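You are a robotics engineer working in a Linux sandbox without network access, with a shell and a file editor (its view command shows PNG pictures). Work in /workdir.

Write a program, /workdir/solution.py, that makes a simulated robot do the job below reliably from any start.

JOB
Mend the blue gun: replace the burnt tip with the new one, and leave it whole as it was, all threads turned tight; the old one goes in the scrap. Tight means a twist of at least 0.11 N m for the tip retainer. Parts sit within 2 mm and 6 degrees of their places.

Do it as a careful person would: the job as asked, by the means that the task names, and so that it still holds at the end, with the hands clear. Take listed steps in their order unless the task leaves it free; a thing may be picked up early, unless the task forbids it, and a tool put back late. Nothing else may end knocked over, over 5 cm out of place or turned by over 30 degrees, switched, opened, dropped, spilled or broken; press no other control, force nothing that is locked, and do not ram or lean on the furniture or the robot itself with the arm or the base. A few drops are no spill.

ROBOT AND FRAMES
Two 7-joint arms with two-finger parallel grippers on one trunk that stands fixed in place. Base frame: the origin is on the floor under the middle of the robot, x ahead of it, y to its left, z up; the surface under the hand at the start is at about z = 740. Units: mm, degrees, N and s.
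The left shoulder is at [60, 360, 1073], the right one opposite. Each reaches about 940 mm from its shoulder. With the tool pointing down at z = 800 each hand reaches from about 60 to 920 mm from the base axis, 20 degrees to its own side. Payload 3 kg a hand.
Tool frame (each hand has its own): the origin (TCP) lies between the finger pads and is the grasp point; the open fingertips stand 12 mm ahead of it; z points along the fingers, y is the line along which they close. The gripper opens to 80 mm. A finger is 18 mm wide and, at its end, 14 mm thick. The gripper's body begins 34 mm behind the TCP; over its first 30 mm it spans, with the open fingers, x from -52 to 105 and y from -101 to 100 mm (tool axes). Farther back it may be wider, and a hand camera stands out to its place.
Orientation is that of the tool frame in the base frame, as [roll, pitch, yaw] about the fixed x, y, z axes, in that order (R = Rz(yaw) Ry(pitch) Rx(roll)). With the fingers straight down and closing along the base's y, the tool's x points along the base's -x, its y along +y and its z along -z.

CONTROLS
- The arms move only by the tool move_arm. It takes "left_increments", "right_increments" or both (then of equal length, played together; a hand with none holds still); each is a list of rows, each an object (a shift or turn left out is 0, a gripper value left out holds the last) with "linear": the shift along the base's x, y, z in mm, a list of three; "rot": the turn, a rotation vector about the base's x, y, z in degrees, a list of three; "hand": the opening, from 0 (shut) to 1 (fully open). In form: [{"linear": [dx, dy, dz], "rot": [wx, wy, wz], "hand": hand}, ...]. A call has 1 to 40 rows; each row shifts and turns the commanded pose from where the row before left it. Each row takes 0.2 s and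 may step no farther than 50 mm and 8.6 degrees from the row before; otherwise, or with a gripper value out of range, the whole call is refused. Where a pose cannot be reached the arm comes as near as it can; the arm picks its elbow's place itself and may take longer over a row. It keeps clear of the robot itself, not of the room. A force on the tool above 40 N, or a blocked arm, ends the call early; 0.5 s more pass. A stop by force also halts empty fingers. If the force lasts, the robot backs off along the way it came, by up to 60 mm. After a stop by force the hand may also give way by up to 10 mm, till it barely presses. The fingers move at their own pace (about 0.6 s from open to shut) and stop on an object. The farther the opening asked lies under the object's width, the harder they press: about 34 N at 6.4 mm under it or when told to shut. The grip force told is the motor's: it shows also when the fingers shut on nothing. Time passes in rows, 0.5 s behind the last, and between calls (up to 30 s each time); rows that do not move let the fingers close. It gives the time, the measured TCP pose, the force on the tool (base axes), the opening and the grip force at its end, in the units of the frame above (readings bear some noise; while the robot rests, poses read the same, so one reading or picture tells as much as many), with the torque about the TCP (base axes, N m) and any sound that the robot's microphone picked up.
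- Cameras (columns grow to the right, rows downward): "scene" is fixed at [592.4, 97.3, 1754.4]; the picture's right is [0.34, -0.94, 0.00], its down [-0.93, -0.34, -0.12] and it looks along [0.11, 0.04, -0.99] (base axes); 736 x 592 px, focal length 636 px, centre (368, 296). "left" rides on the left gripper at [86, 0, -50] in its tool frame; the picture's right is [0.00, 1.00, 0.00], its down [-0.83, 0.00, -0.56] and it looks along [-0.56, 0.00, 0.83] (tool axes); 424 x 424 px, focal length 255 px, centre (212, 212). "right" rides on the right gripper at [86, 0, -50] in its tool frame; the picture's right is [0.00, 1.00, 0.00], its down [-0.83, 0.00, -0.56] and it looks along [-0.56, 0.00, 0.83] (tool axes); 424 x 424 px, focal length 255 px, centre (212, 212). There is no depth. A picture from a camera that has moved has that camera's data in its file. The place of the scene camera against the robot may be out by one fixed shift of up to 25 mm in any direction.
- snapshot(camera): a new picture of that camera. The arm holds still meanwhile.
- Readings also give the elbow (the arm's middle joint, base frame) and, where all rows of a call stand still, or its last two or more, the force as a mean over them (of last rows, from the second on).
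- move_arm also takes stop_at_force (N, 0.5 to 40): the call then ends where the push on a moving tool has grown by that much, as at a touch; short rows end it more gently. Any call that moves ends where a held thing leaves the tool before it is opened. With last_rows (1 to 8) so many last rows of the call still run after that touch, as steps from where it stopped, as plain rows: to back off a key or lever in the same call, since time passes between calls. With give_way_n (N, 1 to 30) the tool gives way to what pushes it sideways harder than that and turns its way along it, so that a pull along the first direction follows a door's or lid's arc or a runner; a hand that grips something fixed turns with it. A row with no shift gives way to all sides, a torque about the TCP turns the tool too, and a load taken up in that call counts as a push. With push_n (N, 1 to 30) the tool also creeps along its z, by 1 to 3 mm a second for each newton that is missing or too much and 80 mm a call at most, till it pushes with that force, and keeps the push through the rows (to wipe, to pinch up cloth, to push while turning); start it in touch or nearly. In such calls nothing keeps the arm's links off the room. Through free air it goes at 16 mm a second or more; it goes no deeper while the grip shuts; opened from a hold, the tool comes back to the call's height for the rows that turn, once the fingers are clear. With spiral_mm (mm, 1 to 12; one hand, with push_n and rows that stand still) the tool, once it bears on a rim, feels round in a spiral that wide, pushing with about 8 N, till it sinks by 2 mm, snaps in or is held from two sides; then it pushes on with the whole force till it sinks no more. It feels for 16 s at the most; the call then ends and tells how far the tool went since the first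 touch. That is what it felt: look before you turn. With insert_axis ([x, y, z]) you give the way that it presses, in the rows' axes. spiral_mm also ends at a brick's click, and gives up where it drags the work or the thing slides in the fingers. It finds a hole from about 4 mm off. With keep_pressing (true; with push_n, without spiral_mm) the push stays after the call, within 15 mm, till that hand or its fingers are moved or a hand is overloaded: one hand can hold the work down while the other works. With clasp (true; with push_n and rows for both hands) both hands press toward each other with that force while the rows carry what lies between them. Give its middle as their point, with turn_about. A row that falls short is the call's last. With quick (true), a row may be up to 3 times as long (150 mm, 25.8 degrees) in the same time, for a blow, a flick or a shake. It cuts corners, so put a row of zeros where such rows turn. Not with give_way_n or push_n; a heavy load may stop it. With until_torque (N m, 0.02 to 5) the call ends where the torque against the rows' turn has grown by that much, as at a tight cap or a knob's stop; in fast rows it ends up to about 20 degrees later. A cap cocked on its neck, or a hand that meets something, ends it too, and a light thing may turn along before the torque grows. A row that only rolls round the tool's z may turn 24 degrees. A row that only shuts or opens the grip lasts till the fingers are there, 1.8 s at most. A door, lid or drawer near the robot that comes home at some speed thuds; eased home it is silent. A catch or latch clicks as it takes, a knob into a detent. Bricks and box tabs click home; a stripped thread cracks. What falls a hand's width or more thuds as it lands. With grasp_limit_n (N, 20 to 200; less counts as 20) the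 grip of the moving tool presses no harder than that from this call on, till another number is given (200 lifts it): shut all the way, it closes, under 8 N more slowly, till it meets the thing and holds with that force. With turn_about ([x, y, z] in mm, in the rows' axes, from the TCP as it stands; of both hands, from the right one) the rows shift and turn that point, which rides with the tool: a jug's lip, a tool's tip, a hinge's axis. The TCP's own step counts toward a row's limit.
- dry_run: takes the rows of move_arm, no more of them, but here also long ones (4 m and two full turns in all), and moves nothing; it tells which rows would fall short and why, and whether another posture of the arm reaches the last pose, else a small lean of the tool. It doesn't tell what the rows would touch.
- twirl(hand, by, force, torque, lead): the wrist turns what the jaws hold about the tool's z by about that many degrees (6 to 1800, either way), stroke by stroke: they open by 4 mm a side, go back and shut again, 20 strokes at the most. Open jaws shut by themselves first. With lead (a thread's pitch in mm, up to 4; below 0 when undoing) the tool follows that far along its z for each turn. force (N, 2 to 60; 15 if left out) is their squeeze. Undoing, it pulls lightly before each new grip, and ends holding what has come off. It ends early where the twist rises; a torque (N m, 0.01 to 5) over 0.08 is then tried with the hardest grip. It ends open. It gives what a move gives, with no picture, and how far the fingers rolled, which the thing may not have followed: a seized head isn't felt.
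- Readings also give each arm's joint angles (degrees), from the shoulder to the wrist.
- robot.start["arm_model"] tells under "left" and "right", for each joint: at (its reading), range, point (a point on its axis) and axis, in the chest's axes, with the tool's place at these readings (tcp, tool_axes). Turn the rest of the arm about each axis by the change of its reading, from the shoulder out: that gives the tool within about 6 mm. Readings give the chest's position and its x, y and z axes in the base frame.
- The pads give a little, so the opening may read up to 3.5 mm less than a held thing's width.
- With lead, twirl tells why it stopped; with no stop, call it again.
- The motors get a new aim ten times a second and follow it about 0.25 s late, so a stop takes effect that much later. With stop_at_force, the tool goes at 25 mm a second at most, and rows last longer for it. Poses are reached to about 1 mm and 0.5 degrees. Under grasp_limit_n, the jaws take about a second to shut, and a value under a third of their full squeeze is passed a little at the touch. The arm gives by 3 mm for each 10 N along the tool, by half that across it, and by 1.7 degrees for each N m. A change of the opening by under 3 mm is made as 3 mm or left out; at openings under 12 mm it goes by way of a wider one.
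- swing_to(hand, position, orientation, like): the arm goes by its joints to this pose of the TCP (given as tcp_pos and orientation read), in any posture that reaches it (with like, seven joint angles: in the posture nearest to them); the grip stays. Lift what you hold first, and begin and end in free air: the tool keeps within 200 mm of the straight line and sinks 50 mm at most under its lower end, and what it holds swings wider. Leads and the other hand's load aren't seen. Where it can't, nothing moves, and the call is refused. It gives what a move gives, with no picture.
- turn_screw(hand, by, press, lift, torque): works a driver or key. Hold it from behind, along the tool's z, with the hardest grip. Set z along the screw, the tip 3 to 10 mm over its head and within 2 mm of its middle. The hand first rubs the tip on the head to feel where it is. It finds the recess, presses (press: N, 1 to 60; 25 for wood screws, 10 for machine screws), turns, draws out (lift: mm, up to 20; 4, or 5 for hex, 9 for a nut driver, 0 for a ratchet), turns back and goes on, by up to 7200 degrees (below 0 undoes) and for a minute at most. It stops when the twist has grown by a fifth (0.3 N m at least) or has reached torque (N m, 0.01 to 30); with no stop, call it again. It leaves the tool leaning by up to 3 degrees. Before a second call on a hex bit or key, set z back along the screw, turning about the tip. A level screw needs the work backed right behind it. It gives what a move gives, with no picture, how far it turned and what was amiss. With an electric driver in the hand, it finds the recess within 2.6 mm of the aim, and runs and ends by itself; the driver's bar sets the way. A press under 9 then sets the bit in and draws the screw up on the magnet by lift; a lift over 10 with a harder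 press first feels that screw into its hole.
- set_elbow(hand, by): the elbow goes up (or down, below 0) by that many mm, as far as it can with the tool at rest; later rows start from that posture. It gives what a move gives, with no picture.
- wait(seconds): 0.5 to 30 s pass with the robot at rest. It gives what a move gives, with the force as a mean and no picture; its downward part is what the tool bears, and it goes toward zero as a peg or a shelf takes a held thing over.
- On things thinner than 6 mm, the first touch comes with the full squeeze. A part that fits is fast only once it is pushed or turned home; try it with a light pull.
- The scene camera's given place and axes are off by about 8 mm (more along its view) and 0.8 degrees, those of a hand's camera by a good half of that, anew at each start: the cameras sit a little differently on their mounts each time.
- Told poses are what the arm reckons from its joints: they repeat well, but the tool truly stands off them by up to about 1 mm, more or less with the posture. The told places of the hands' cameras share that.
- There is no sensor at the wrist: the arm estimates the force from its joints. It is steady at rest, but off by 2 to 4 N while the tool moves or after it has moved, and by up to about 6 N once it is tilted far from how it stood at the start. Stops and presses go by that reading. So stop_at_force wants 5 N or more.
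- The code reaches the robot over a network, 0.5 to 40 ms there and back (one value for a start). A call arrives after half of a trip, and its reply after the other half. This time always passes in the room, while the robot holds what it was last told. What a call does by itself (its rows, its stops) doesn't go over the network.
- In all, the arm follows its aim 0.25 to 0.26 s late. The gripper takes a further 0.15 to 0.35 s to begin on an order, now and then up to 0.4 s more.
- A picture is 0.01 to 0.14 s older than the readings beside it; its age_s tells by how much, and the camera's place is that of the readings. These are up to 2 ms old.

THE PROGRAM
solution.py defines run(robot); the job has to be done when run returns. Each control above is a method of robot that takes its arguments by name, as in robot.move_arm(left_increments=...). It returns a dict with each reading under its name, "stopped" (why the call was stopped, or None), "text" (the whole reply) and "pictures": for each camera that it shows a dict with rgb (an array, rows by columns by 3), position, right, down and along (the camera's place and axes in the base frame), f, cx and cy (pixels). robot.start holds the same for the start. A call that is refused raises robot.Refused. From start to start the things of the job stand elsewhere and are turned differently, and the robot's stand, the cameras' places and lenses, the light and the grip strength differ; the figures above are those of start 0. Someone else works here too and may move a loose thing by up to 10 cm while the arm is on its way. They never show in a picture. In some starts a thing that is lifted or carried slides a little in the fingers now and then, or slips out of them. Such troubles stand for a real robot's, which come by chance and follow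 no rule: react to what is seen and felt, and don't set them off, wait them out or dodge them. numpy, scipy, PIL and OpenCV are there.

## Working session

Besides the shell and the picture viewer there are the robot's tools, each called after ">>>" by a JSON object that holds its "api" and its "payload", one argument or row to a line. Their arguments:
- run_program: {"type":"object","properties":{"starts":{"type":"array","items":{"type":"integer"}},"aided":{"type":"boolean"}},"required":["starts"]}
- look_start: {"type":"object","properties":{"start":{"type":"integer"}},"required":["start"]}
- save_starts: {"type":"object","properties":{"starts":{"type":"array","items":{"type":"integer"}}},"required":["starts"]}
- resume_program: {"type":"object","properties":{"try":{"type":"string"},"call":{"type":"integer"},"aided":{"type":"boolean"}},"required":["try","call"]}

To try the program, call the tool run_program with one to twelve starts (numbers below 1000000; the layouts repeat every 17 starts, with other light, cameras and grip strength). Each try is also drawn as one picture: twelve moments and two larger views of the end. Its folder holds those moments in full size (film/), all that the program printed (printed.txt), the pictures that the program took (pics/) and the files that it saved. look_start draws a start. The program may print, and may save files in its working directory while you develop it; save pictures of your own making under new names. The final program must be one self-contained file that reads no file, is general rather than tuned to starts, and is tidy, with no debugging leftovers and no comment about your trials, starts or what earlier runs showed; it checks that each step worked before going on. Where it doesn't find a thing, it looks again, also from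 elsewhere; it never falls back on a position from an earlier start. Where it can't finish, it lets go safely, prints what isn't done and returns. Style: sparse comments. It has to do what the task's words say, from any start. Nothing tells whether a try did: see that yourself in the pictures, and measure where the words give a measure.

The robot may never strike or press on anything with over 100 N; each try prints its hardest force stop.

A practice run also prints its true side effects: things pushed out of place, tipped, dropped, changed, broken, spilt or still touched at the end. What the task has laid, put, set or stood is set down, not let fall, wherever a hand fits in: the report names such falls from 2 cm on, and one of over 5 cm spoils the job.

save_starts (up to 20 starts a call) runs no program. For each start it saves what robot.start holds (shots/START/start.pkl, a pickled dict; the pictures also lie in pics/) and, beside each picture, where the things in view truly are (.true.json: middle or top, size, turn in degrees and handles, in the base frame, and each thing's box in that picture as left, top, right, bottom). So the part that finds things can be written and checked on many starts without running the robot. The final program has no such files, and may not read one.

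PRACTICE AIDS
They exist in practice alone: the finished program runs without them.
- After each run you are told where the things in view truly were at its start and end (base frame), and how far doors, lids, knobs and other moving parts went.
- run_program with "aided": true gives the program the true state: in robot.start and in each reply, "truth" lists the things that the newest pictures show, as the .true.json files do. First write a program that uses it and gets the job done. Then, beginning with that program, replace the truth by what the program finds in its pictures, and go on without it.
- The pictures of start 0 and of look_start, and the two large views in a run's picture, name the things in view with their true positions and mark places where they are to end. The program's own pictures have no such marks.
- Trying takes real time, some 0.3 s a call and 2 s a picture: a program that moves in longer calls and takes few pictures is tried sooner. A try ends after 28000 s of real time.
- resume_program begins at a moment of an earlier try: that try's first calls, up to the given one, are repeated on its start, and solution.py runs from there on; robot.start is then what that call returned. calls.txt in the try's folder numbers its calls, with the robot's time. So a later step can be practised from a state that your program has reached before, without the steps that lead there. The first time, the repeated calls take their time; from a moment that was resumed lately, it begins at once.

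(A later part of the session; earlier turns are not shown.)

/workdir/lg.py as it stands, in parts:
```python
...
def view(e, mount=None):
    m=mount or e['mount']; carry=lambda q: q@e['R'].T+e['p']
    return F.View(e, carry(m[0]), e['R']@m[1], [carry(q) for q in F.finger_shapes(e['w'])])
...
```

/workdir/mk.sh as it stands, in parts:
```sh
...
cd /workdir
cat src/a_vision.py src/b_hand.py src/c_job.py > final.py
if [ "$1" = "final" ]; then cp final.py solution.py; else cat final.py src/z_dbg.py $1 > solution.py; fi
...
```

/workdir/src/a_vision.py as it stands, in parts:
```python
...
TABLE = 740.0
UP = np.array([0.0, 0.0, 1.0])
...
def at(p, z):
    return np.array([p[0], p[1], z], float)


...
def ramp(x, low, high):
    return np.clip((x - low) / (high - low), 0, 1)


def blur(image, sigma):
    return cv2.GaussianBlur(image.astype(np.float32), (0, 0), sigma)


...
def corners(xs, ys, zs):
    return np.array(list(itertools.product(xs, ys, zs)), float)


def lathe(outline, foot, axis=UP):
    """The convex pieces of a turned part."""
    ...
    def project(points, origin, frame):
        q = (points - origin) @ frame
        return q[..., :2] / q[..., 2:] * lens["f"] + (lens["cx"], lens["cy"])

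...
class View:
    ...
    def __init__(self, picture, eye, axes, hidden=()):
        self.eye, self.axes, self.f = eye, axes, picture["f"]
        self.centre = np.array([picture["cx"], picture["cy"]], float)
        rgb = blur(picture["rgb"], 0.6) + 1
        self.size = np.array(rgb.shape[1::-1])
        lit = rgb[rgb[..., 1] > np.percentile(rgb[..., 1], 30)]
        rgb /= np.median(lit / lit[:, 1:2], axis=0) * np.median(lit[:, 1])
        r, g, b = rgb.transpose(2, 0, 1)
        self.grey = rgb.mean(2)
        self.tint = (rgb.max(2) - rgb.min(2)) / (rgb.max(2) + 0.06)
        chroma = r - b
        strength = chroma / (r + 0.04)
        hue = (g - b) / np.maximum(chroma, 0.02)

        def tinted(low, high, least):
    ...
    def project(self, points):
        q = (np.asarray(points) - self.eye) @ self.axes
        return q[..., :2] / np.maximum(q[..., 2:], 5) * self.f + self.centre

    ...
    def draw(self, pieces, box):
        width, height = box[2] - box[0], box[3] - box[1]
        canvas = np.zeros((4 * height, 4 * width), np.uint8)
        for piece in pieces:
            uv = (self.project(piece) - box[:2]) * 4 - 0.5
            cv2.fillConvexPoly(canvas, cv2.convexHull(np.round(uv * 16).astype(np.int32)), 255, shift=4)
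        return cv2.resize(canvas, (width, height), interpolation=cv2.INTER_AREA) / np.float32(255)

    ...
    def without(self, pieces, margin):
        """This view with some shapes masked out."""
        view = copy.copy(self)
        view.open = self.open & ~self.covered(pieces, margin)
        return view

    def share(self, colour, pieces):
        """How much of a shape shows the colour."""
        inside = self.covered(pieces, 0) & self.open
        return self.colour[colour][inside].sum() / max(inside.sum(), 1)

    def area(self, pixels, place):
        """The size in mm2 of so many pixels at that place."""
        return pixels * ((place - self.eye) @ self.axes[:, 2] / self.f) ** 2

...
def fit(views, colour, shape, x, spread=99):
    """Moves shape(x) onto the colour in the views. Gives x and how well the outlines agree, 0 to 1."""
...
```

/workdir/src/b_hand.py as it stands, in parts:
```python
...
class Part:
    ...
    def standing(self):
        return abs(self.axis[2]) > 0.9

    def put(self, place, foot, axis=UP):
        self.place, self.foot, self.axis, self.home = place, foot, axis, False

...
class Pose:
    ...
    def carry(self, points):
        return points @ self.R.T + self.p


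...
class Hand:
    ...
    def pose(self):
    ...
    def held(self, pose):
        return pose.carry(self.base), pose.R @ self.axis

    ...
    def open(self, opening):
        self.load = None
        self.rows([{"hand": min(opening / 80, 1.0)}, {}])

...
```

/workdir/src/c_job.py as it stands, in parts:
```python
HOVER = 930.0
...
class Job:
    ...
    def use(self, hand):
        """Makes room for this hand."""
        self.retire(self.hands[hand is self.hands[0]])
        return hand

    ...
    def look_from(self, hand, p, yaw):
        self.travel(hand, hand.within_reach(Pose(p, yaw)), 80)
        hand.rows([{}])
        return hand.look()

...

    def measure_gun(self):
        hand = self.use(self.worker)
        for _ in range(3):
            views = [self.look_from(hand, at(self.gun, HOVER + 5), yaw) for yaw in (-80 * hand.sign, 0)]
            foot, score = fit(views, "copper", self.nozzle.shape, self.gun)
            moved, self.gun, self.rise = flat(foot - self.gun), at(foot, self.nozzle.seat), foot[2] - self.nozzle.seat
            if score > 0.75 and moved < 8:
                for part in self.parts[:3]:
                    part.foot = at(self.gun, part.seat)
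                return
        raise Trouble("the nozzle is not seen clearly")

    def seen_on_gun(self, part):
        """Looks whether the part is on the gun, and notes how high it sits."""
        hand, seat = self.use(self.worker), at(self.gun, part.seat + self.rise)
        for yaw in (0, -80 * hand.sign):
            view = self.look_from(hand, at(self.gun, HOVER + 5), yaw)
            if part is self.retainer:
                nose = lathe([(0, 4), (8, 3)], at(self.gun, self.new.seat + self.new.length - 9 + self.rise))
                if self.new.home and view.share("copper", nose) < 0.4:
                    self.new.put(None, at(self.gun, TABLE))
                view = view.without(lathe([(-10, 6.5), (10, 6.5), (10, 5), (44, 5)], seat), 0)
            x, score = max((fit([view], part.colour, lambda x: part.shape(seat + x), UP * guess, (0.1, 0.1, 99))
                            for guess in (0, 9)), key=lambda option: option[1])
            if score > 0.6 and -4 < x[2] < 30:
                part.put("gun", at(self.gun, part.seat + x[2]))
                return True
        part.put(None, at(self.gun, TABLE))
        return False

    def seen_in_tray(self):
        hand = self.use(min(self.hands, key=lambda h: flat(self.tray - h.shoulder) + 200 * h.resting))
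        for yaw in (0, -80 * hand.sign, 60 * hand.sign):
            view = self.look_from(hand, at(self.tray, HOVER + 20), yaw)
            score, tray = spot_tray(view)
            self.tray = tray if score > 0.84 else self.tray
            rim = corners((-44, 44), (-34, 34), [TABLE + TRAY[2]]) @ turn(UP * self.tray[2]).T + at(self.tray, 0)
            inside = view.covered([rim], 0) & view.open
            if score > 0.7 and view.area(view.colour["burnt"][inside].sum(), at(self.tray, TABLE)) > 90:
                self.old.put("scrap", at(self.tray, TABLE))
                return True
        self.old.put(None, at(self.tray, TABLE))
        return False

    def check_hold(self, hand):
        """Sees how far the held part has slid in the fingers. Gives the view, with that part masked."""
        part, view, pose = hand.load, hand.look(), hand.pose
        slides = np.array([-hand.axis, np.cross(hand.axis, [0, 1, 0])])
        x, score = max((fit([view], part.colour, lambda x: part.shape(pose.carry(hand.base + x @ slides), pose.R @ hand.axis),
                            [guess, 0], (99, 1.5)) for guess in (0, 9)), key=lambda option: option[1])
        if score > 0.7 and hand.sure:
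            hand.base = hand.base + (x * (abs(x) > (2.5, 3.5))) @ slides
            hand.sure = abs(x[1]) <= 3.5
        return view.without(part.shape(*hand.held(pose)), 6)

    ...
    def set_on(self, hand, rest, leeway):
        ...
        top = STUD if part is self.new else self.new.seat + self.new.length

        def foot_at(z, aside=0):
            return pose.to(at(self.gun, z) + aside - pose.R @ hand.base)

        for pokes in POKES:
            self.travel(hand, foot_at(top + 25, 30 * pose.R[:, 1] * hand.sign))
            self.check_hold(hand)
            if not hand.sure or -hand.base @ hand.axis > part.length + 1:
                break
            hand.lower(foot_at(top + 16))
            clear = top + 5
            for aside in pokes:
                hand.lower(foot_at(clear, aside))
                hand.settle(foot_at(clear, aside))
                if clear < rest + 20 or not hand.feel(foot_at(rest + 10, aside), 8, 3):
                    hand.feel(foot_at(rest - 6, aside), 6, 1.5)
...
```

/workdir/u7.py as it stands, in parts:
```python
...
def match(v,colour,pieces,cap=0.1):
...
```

```bash
cd /workdir; cp -r src src_v3; python3 - <<'E'
import re
a=open('src/a_vision.py').read()
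a=a.replace('''        self.size = np.array(rgb.shape[1::-1])
''','''        self.size = np.array(rgb.shape[1::-1])
        self.slopes = np.gradient(np.log(blur(picture["rgb"], 0.8) + 12), axis=(0, 1))
''')
a=a.replace('''    def area(self, pixels, place):''','''    def match(self, colour, pieces):
        """How well a shape has the colour and its upper and lower outline lies on edges, 0 to 1."""
        uv = self.project(np.vstack(pieces))
        low, high = (np.clip(bound, 0, self.size).astype(int) for bound in (uv.min(0) - 4, uv.max(0) + 5))
        if (high - low).min() < 3:
            return 0.0
        part = np.s_[low[1]:high[1], low[0]:high[0]]
        shape, keep = self.draw(pieces, (*low, *high)), self.open[part]
        dv, du = np.gradient(blur(shape, 0.6))
        across = self.slopes[0][part] * dv[..., None] + self.slopes[1][part] * du[..., None]
        edge = ramp(np.linalg.norm(across, axis=2) / (np.hypot(du, dv) + 1e-6), 0, 0.1)
        return np.prod([(image * weight)[keep].sum() / (weight[keep].sum() + 1)
                        for image, weight in ((edge, abs(dv)), (self.colour[colour][part], shape))])

    def area(self, pixels, place):''')
open('src/a_vision.py','w').write(a)
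c=open('src/c_job.py').read()
i=c.index('    def seen_on_gun'); j=c.index('    def seen_in_tray')
c=c[:i]+'''    def seen_on_gun(self, part):
        """Looks whether the part is on the gun, and notes how high it sits."""
        views, seat = self.gun_views(), at(self.gun, part.seat + self.rise)
        if part is self.retainer:
            nose = lathe([(0, 4), (8, 3)], at(self.gun, self.new.seat + self.new.length - 9 + self.rise))
            if self.new.home and max(view.share("copper", nose) for view in views) < 0.4:
                self.new.put(None, at(self.gun, TABLE))
            views = [view.without(lathe([(-10, 6.5), (10, 6.5), (10, 5), (44, 5)], seat), 0) for view in views]
        score, lift = max((np.sqrt(np.prod([view.match(part.colour, part.shape(seat + UP * lift)) for view in views])), lift)
                          for lift in np.arange(-4, 30, 0.5))
        if score > 0.5:
            part.put("gun", at(self.gun, part.seat + lift))
        else:
            part.put(None, at(self.gun, TABLE))
        return part.place == "gun"

'''+c[j:]
c=c.replace('''    def measure_gun(self):
        hand = self.use(self.worker)
        for _ in range(3):
            views = [self.look_from(hand, at(self.gun, HOVER + 5), yaw) for yaw in (-80 * hand.sign, 0)]
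            foot, score = fit(views, "copper", self.nozzle.shape, self.gun)
''','''    def gun_views(self):
        hand = self.use(self.worker)
        return [self.look_from(hand, at(self.gun, HOVER + 5), yaw) for yaw in (-80 * hand.sign, 0)]

    def measure_gun(self):
        for _ in range(3):
            foot, score = fit(self.gun_views(), "copper", self.nozzle.shape, self.gun)
''')
i=c.index('        slides = np.array([-hand.axis'); j=c.index('        return view.without(part.shape(*hand.held(pose)), 6)')
c=c[:i]+'''        slides = corners(range(-22, 23), [0] if part.standing() else range(-10, 11, 2), [0])
        slides = slides[:, :2] @ [hand.axis, np.cross(hand.axis, [0, 1, 0])]
        scores = [view.match(part.colour, part.shape(pose.carry(hand.base + slide), pose.R @ hand.axis))
                  - 0.004 * np.linalg.norm(slide) - 0.1 * slide.any() for slide in slides]
        slide = slides[np.argmax(scores)]
        if max(scores) > 0.4 and np.linalg.norm(slide) > 2.5:
            hand.base = hand.base + slide
'''+c[j:]
c=c.replace('''            if not hand.sure or -hand.base @ hand.axis > part.length + 1:''','''            if -hand.base @ hand.axis > part.length + 1:''')
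open('src/c_job.py','w').write(c)
E
grep -n "sure" src/c_job.py src/b_hand.py; ./mk.sh drop.py
```

```text
src/c_job.py:210:        """Measures a loose part from two sides. Gives the views."""
src/c_job.py:248:    def measure_gun(self):
src/c_job.py:355:    def fit_for_use(self, part, pitch, sure):
src/c_job.py:357:        return part is self.old or (sure and -62 < pitch < 72 and (part is not self.retainer or abs(pitch) < 32))
src/c_job.py:448:        hand.sure &= part.standing() or self.lies_flat(part)
src/c_job.py:616:            if hand is not self.worker or not self.fit_for_use(part, hand.pitch, hand.sure):
src/c_job.py:708:            self.measure_gun()
src/b_hand.py:138:        self.sure = True  # whether these are known well enough to fit the load
src/b_hand.py:210:        """Plays rows and keeps track of the commanded pose, which reads steadier than the measured one."""
src/b_hand.py:278:        self.sure = square and abs(self.opening - part.width) < 1.8
1513 solution.py
```

>>> {"api": "run_program", "payload": {
  "starts": [1,3,4,5,6,7,8,9],
  "aided": true
}}

```text
start 1: the program ran to its end; ended at 207 s after 85 calls; force stops 0; side effects: wg tip old on the floor; picture: runs/017_start1/film.png
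truly, at the start (base frame, mm): new tip middle [652.0, -103.0, 761.0], turned 128.0 degrees; gas nozzle middle [730.0, 90.0, 856.0], turned -90.0 degrees; scrap top [875.0, -53.0, 744.0], turned -110.0 degrees; turned boss middle [680.0, -200.0, 751.0], turned -90.0 degrees; copper clamp pad middle [680.0, -280.0, 745.0], turned -90.0 degrees; foot plate middle [777.0, -255.0, 763.0], turned -90.0 degrees; red star knob middle [670.0, -370.0, 753.0], turned -90.0 degrees; tip holder middle [725.0, -15.0, 747.0], turned -89.0 degrees; plate rest middle [825.0, -255.0, 750.0], turned -90.0 degrees
truly, at the end (base frame, mm): new tip middle [652.0, -103.0, 761.0], turned 128.0 degrees; scrap top [875.0, -53.0, 744.0], turned -110.0 degrees; red star knob middle [670.0, -370.0, 753.0], turned -90.0 degrees; bronze impeller middle [700.0, 570.0, 749.0], turned -90.0 degrees
DROP nozzle at [659.7  58.1 970.2]
Trying again: the nozzle was dropped for practice.
DROP retainer at [703.1 112.5 938.6]
Trying again: the retainer was dropped for practice.
DROP burnt tip at [719.6  79.4 957.1]
Trying again: the burnt tip was dropped for practice.
Stopping: the burnt tip was not found. Not done: find the burnt tip, put the burnt tip in the scrap, seat the new tip, screw the retainer tight, click the nozzl

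start 3: the program ran to its end; ended at 566 s after 319 calls; force stops 0; side effects: wg retainer on the floor; picture: runs/017_start3/film.png
truly, at the start (base frame, mm): new tip middle [640.0, 70.0, 761.0], turned -18.0 degrees; gas nozzle middle [730.0, -10.0, 856.0], turned -90.0 degrees; scrap top [833.0, -112.0, 744.0], turned -102.0 degrees; tip holder middle [652.0, -111.0, 747.0], turned -94.0 degrees; turned boss middle [680.0, -300.0, 751.0], turned -90.0 degrees; bronze impeller middle [700.0, 470.0, 749.0], turned -90.0 degrees; copper clamp pad middle [680.0, -380.0, 745.0], turned -90.0 degrees; steel coupling hub middle [790.0, 470.0, 749.0], turned -70.0 degrees; foot plate middle [777.0, -355.0, 763.0], turned -90.0 degrees
truly, at the end (base frame, mm): gas nozzle middle [726.0, -186.0, 778.0], turned -90.0 degrees; scrap top [835.0, -113.0, 744.0], turned -102.0 degrees; red star knob middle [670.0, -470.0, 753.0], turned -90.0 degrees; bronze impeller middle [700.0, 470.0, 749.0], turned -90.0 degrees; copper clamp pad middle [680.0, -380.0, 745.0], turned -90.0 degrees; turned boss middle [680.0, -300.0, 751.0], turned -90.0 degrees
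DROP retainer at [677.1 -12.6 938.4]
Trying again: the retainer was dropped for practice.
DROP burnt tip at [786.6 -64.3 957.4]
Trying again: the burnt tip was dropped for practice.
DROP burnt tip at [798.  -83.7 938.8]
Trying again: the burnt tip was dropped for practice.
Trying again: the retainer is not where it was.
Trying again: the retainer is not seen where it was.
Trying again: the retainer is not where it was.
Trying again: the retainer is not where it was.
Trying again: the retainer is not where it was.
Trying again: the retainer is not seen where it was.
Trying again: the retainer is not seen where it was.
Stopping: the retainer was not found. Not done: find the retainer, screw the retainer tight, click the nozzle on.

start 4: the program ran to its end; ended at 1012 s after 530 calls; force stops 0; side effects: wg tip old was dropped, not set down; picture: runs/017_start4/film.png
truly, at the start (base frame, mm): new tip middle [715.0, 11.0, 761.0], turned -28.0 degrees; gas nozzle middle [730.0, 90.0, 856.0], turned -90.0 degrees; burnt tip middle [730.0, 90.0, 869.0], turned -90.0 degrees; scrap top [823.0, 11.0, 744.0], turned -99.0 degrees; turned boss middle [680.0, -200.0, 751.0], turned -90.0 degrees; foot plate middle [777.0, -255.0, 763.0], turned -90.0 degrees; copper clamp pad middle [680.0, -280.0, 745.0], turned -90.0 degrees; plate rest middle [825.0, -255.0, 750.0], turned -90.0 degrees; red star knob middle [670.0, -370.0, 753.0], turned -90.0 degrees; top plate middle [873.0, -255.0, 763.0], turned -90.0 degrees; tip holder middle [603.0, 42.0, 747.0], turned -114.0 degrees
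truly, at the end (base frame, mm): new tip middle [661.0, 326.0, 746.0], turned -93.0 degrees; tip retainer middle [658.0, -46.0, 749.0], turned -105.0 degrees; gas nozzle middle [637.0, 141.0, 778.0], turned -90.0 degrees; burnt tip middle [825.0, 21.0, 750.0], turned -109.0 degrees; scrap top [823.0, 11.0, 744.0], turned -99.0 degrees; red star knob middle [670.0, -370.0, 753.0], turned -90.0 degrees; bronze impeller middle [700.0, 570.0, 749.0], turned -90.0 degrees
DROP burnt tip at [800.7  23.9 957.3]
Trying again: the burnt tip was dropped for practice.
DROP new tip at [720.9  53.2 951.8]
Trying again: the new tip was dropped for practice.
DROP new tip at [702.  216.1 938.5]
Trying again: the new tip was dropped for practice.
DROP new tip at [659.8 325.6 937.2]
Trying again: the new tip was dropped for practice.
Trying again: the left arm falls short.
Trying again: the left arm falls short.
Trying again: the left arm falls short.
Trying again: the left arm falls short.
Trying again: the left arm falls short.
Trying again: the left arm falls short.
Trying again: the left arm falls short.
Trying again: the left arm falls short.
Trying again: the left arm falls short.
Trying again: the left arm falls short.
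Trying again: the left arm falls short.
Trying again: the left arm falls short.
Trying again: the left arm falls short.
Trying again: the left arm falls short.
Trying again: the left arm falls short.
Trying again: the left arm falls short.
Stopping: the new tip could not be brought to its place. Not done: seat the new tip, screw the retainer tight, click the nozzle on.

start 5: the program ran to its end; ended at 298 s after 142 calls; force stops 0; side effects: wg retainer on the floor; picture: runs/017_start5/film.png
truly, at the start (base frame, mm): new tip middle [683.0, -113.0, 761.0], turned 113.0 degrees; gas nozzle middle [730.0, -210.0, 856.0], turned -90.0 degrees; burnt tip middle [730.0, -210.0, 869.0], turned -90.0 degrees; scrap top [841.0, -228.0, 744.0], turned -61.0 degrees; bronze impeller middle [700.0, 270.0, 749.0], turned -90.0 degrees; tip holder middle [709.0, -393.0, 747.0], turned -74.0 degrees; turned boss middle [680.0, -500.0, 751.0], turned -90.0 degrees; steel coupling hub middle [790.0, 270.0, 749.0], turned -70.0 degrees; copper clamp pad middle [680.0, -580.0, 745.0], turned -90.0 degrees
truly, at the end (base frame, mm): new tip middle [721.0, -269.0, 746.0], turned -75.0 degrees; tip retainer middle [229.0, -509.0, 15.0], turned 95.0 degrees; gas nozzle middle [725.0, -311.0, 756.0], turned -133.0 degrees; burnt tip middle [874.0, -236.0, 750.0], turned -137.0 degrees; scrap top [856.0, -232.0, 744.0], turned -66.0 degrees; turned boss middle [680.0, -500.0, 751.0], turned -90.0 degrees; copper clamp pad middle [680.0, -580.0, 745.0], turned -90.0 degrees; red star knob middle [670.0, -670.0, 753.0], turned -90.0 degrees; tip holder middle [709.0, -393.0, 747.0], turned -74.0 degrees
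DROP nozzle at [ 714.2 -244.7  970.1]
Trying again: the nozzle was dropped for practice.
DROP retainer at [ 708.5 -203.1  938.6]
Trying again: the retainer was dropped for practice.
DROP new tip at [ 726.  -216.5  951.7]
Trying again: the new tip was dropped for practice.
Trying again: the new tip is not seen where it was.
Stopping: the new tip was not found. Not done: find the new tip, seat the new tip, screw the retainer tight, click the nozzle on.

start 6: the program ran to its end; ended at 258 s after 114 calls; force stops 0; side effects: none; picture: runs/017_start6/film.png
truly, at the start (base frame, mm): new tip middle [620.0, 32.0, 761.0], turned -161.0 degrees; gas nozzle middle [730.0, -10.0, 856.0], turned -90.0 degrees; scrap top [869.0, -152.0, 744.0], turned -101.0 degrees; tip holder middle [633.0, -158.0, 747.0], turned -75.0 degrees; turned boss middle [680.0, -300.0, 751.0], turned -90.0 degrees
truly, at the end (base frame, mm): new tip middle [620.0, 32.0, 761.0], turned -161.0 degrees; tip retainer middle [537.0, -281.0, 749.0], turned 98.0 degrees; gas nozzle middle [710.0, -102.0, 778.0], turned -60.0 degrees; burnt tip middle [733.0, -99.0, 746.0], turned -156.0 degrees; scrap top [869.0, -152.0, 744.0], turned -101.0 degrees; red star knob middle [670.0, -470.0, 753.0], turned -90.0 degrees; bronze impeller middle [700.0, 470.0, 749.0], turned -90.0 degrees; copper clamp pad middle [680.0, -380.0, 745.0], turned -90.0 degrees
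DROP nozzle at [727.4 -19.1 970.1]
Trying again: the nozzle was dropped for practice.
DROP retainer at [ 721.9 -239.5  938.5]
Trying again: the retainer was dropped for practice.
DROP burnt tip at [740.1 -20.  957.4]
Trying again: the burnt tip was dropped for practice.
Stopping: the burnt tip was not found. Not done: find the burnt tip, put the burnt tip in the scrap, seat the new tip, screw the retainer tight, click the nozzl

start 7: the program ran to its end; ended at 207 s after 69 calls; force stops 0; side effects: wg retainer on the floor; picture: runs/017_start7/film.png
truly, at the start (base frame, mm): new tip middle [664.0, -6.0, 761.0], turned -158.0 degrees; gas nozzle middle [730.0, 90.0, 856.0], turned -90.0 degrees; burnt tip middle [730.0, 90.0, 869.0], turned -90.0 degrees; scrap top [861.0, -109.0, 744.0], turned -104.0 degrees; turned boss middle [680.0, -200.0, 751.0], turned -90.0 degrees; copper clamp pad middle [680.0, -280.0, 745.0], turned -90.0 degrees; red star knob middle [670.0, -370.0, 753.0], turned -90.0 degrees; foot plate middle [777.0, -255.0, 763.0], turned -90.0 degrees
truly, at the end (base frame, mm): new tip middle [664.0, -6.0, 761.0], turned -158.0 degrees; tip retainer middle [807.0, 260.0, 11.0], turned -179.0 degrees; gas nozzle middle [639.0, 145.0, 778.0], turned -90.0 degrees; burnt tip middle [730.0, 90.0, 869.0], turned -90.0 degrees; scrap top [861.0, -109.0, 744.0], turned -104.0 degrees; red star knob middle [670.0, -370.0, 753.0], turned -90.0 degrees; bronze impeller middle [700.0, 570.0, 749.0], turned -90.0 degrees
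DROP retainer at [653.7 287.6 938.5]
Trying again: the retainer was dropped for practice.
Stopping: the retainer was not found. Not done: find the retainer, set the retainer aside, put the burnt tip in the scrap, seat the new tip, screw the retainer

start 8: the program ran to its end; ended at 683 s after 319 calls; force stops 0; side effects: none; picture: runs/017_start8/film.png
truly, at the start (base frame, mm): new tip middle [788.0, -58.0, 761.0], turned -114.0 degrees; gas nozzle middle [730.0, 90.0, 856.0], turned -90.0 degrees; scrap top [885.0, 124.0, 744.0], turned -108.0 degrees; turned boss middle [680.0, -200.0, 751.0], turned -90.0 degrees; tip holder middle [708.0, -8.0, 747.0], turned -73.0 degrees; copper clamp pad middle [680.0, -280.0, 745.0], turned -90.0 degrees; foot plate middle [777.0, -255.0, 763.0], turned -90.0 degrees; red star knob middle [670.0, -370.0, 753.0], turned -90.0 degrees
truly, at the end (base frame, mm): new tip middle [730.0, 90.0, 869.0], turned 83.0 degrees; gas nozzle middle [730.0, 90.0, 856.0], turned -90.0 degrees; burnt tip middle [886.0, 118.0, 750.0], turned -103.0 degrees; scrap top [886.0, 124.0, 744.0], turned -107.0 degrees; red star knob middle [670.0, -370.0, 753.0], turned -90.0 degrees; bronze impeller middle [700.0, 570.0, 749.0], turned -90.0 degrees
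DROP burnt tip at [749.2  93.7 957.4]
Trying again: the burnt tip was dropped for practice.
DROP new tip at [774.  -10.3 951.8]
Trying again: the new tip was dropped for practice.
DROP new tip at [669.1 -32.1 941. ]
Trying again: the new tip was dropped for practice.
DROP new tip at [720.8 235.3 964.4]
Trying again: the new tip was dropped for practice.
Trying again: the new tip slipped out of the fingers.
The gun is mended.

start 9: the program ran to its end; ended at 563 s after 259 calls; force stops 0; side effects: none; picture: runs/017_start9/film.png
truly, at the start (base frame, mm): new tip middle [652.0, -39.0, 761.0], turned -21.0 degrees; tip retainer middle [730.0, -10.0, 856.0], turned -90.0 degrees; gas nozzle middle [730.0, -10.0, 856.0], turned -90.0 degrees; burnt tip middle [730.0, -10.0, 869.0], turned -90.0 degrees; scrap top [886.0, -143.0, 744.0], turned -105.0 degrees; tip holder middle [685.0, -191.0, 747.0], turned -121.0 degrees; turned boss middle [680.0, -300.0, 751.0], turned -90.0 degrees; copper clamp pad middle [680.0, -380.0, 745.0], turned -90.0 degrees; foot plate middle [777.0, -355.0, 763.0], turned -90.0 degrees; red star knob middle [670.0, -470.0, 753.0], turned -90.0 degrees; plate rest middle [825.0, -355.0, 750.0], turned -90.0 degrees; top plate middle [873.0, -355.0, 763.0], turned -90.0 degrees; scrap tray middle [886.0, -143.0, 754.0], turned -105.0 degrees
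truly, at the end (base frame, mm): new tip middle [730.0, -10.0, 869.0], turned -6.0 degrees; tip retainer middle [730.0, -10.0, 856.0], turned 29.0 degrees; gas nozzle middle [730.0, -10.0, 856.0], turned -38.0 degrees; burnt tip middle [881.0, -125.0, 750.0], turned -95.0 degrees; scrap top [885.0, -142.0, 744.0], turned -105.0 degrees; red star knob middle [670.0, -470.0, 753.0], turned -90.0 degrees; bronze impeller middle [700.0, 470.0, 749.0], turned -90.0 degrees; copper clamp pad middle [680.0, -380.0, 745.0], turned -90.0 degrees
DROP nozzle at [ 770.7 -134.   970. ]
Trying again: the nozzle was dropped for practice.
Trying again: the right arm falls short.
The gun is mended.
```

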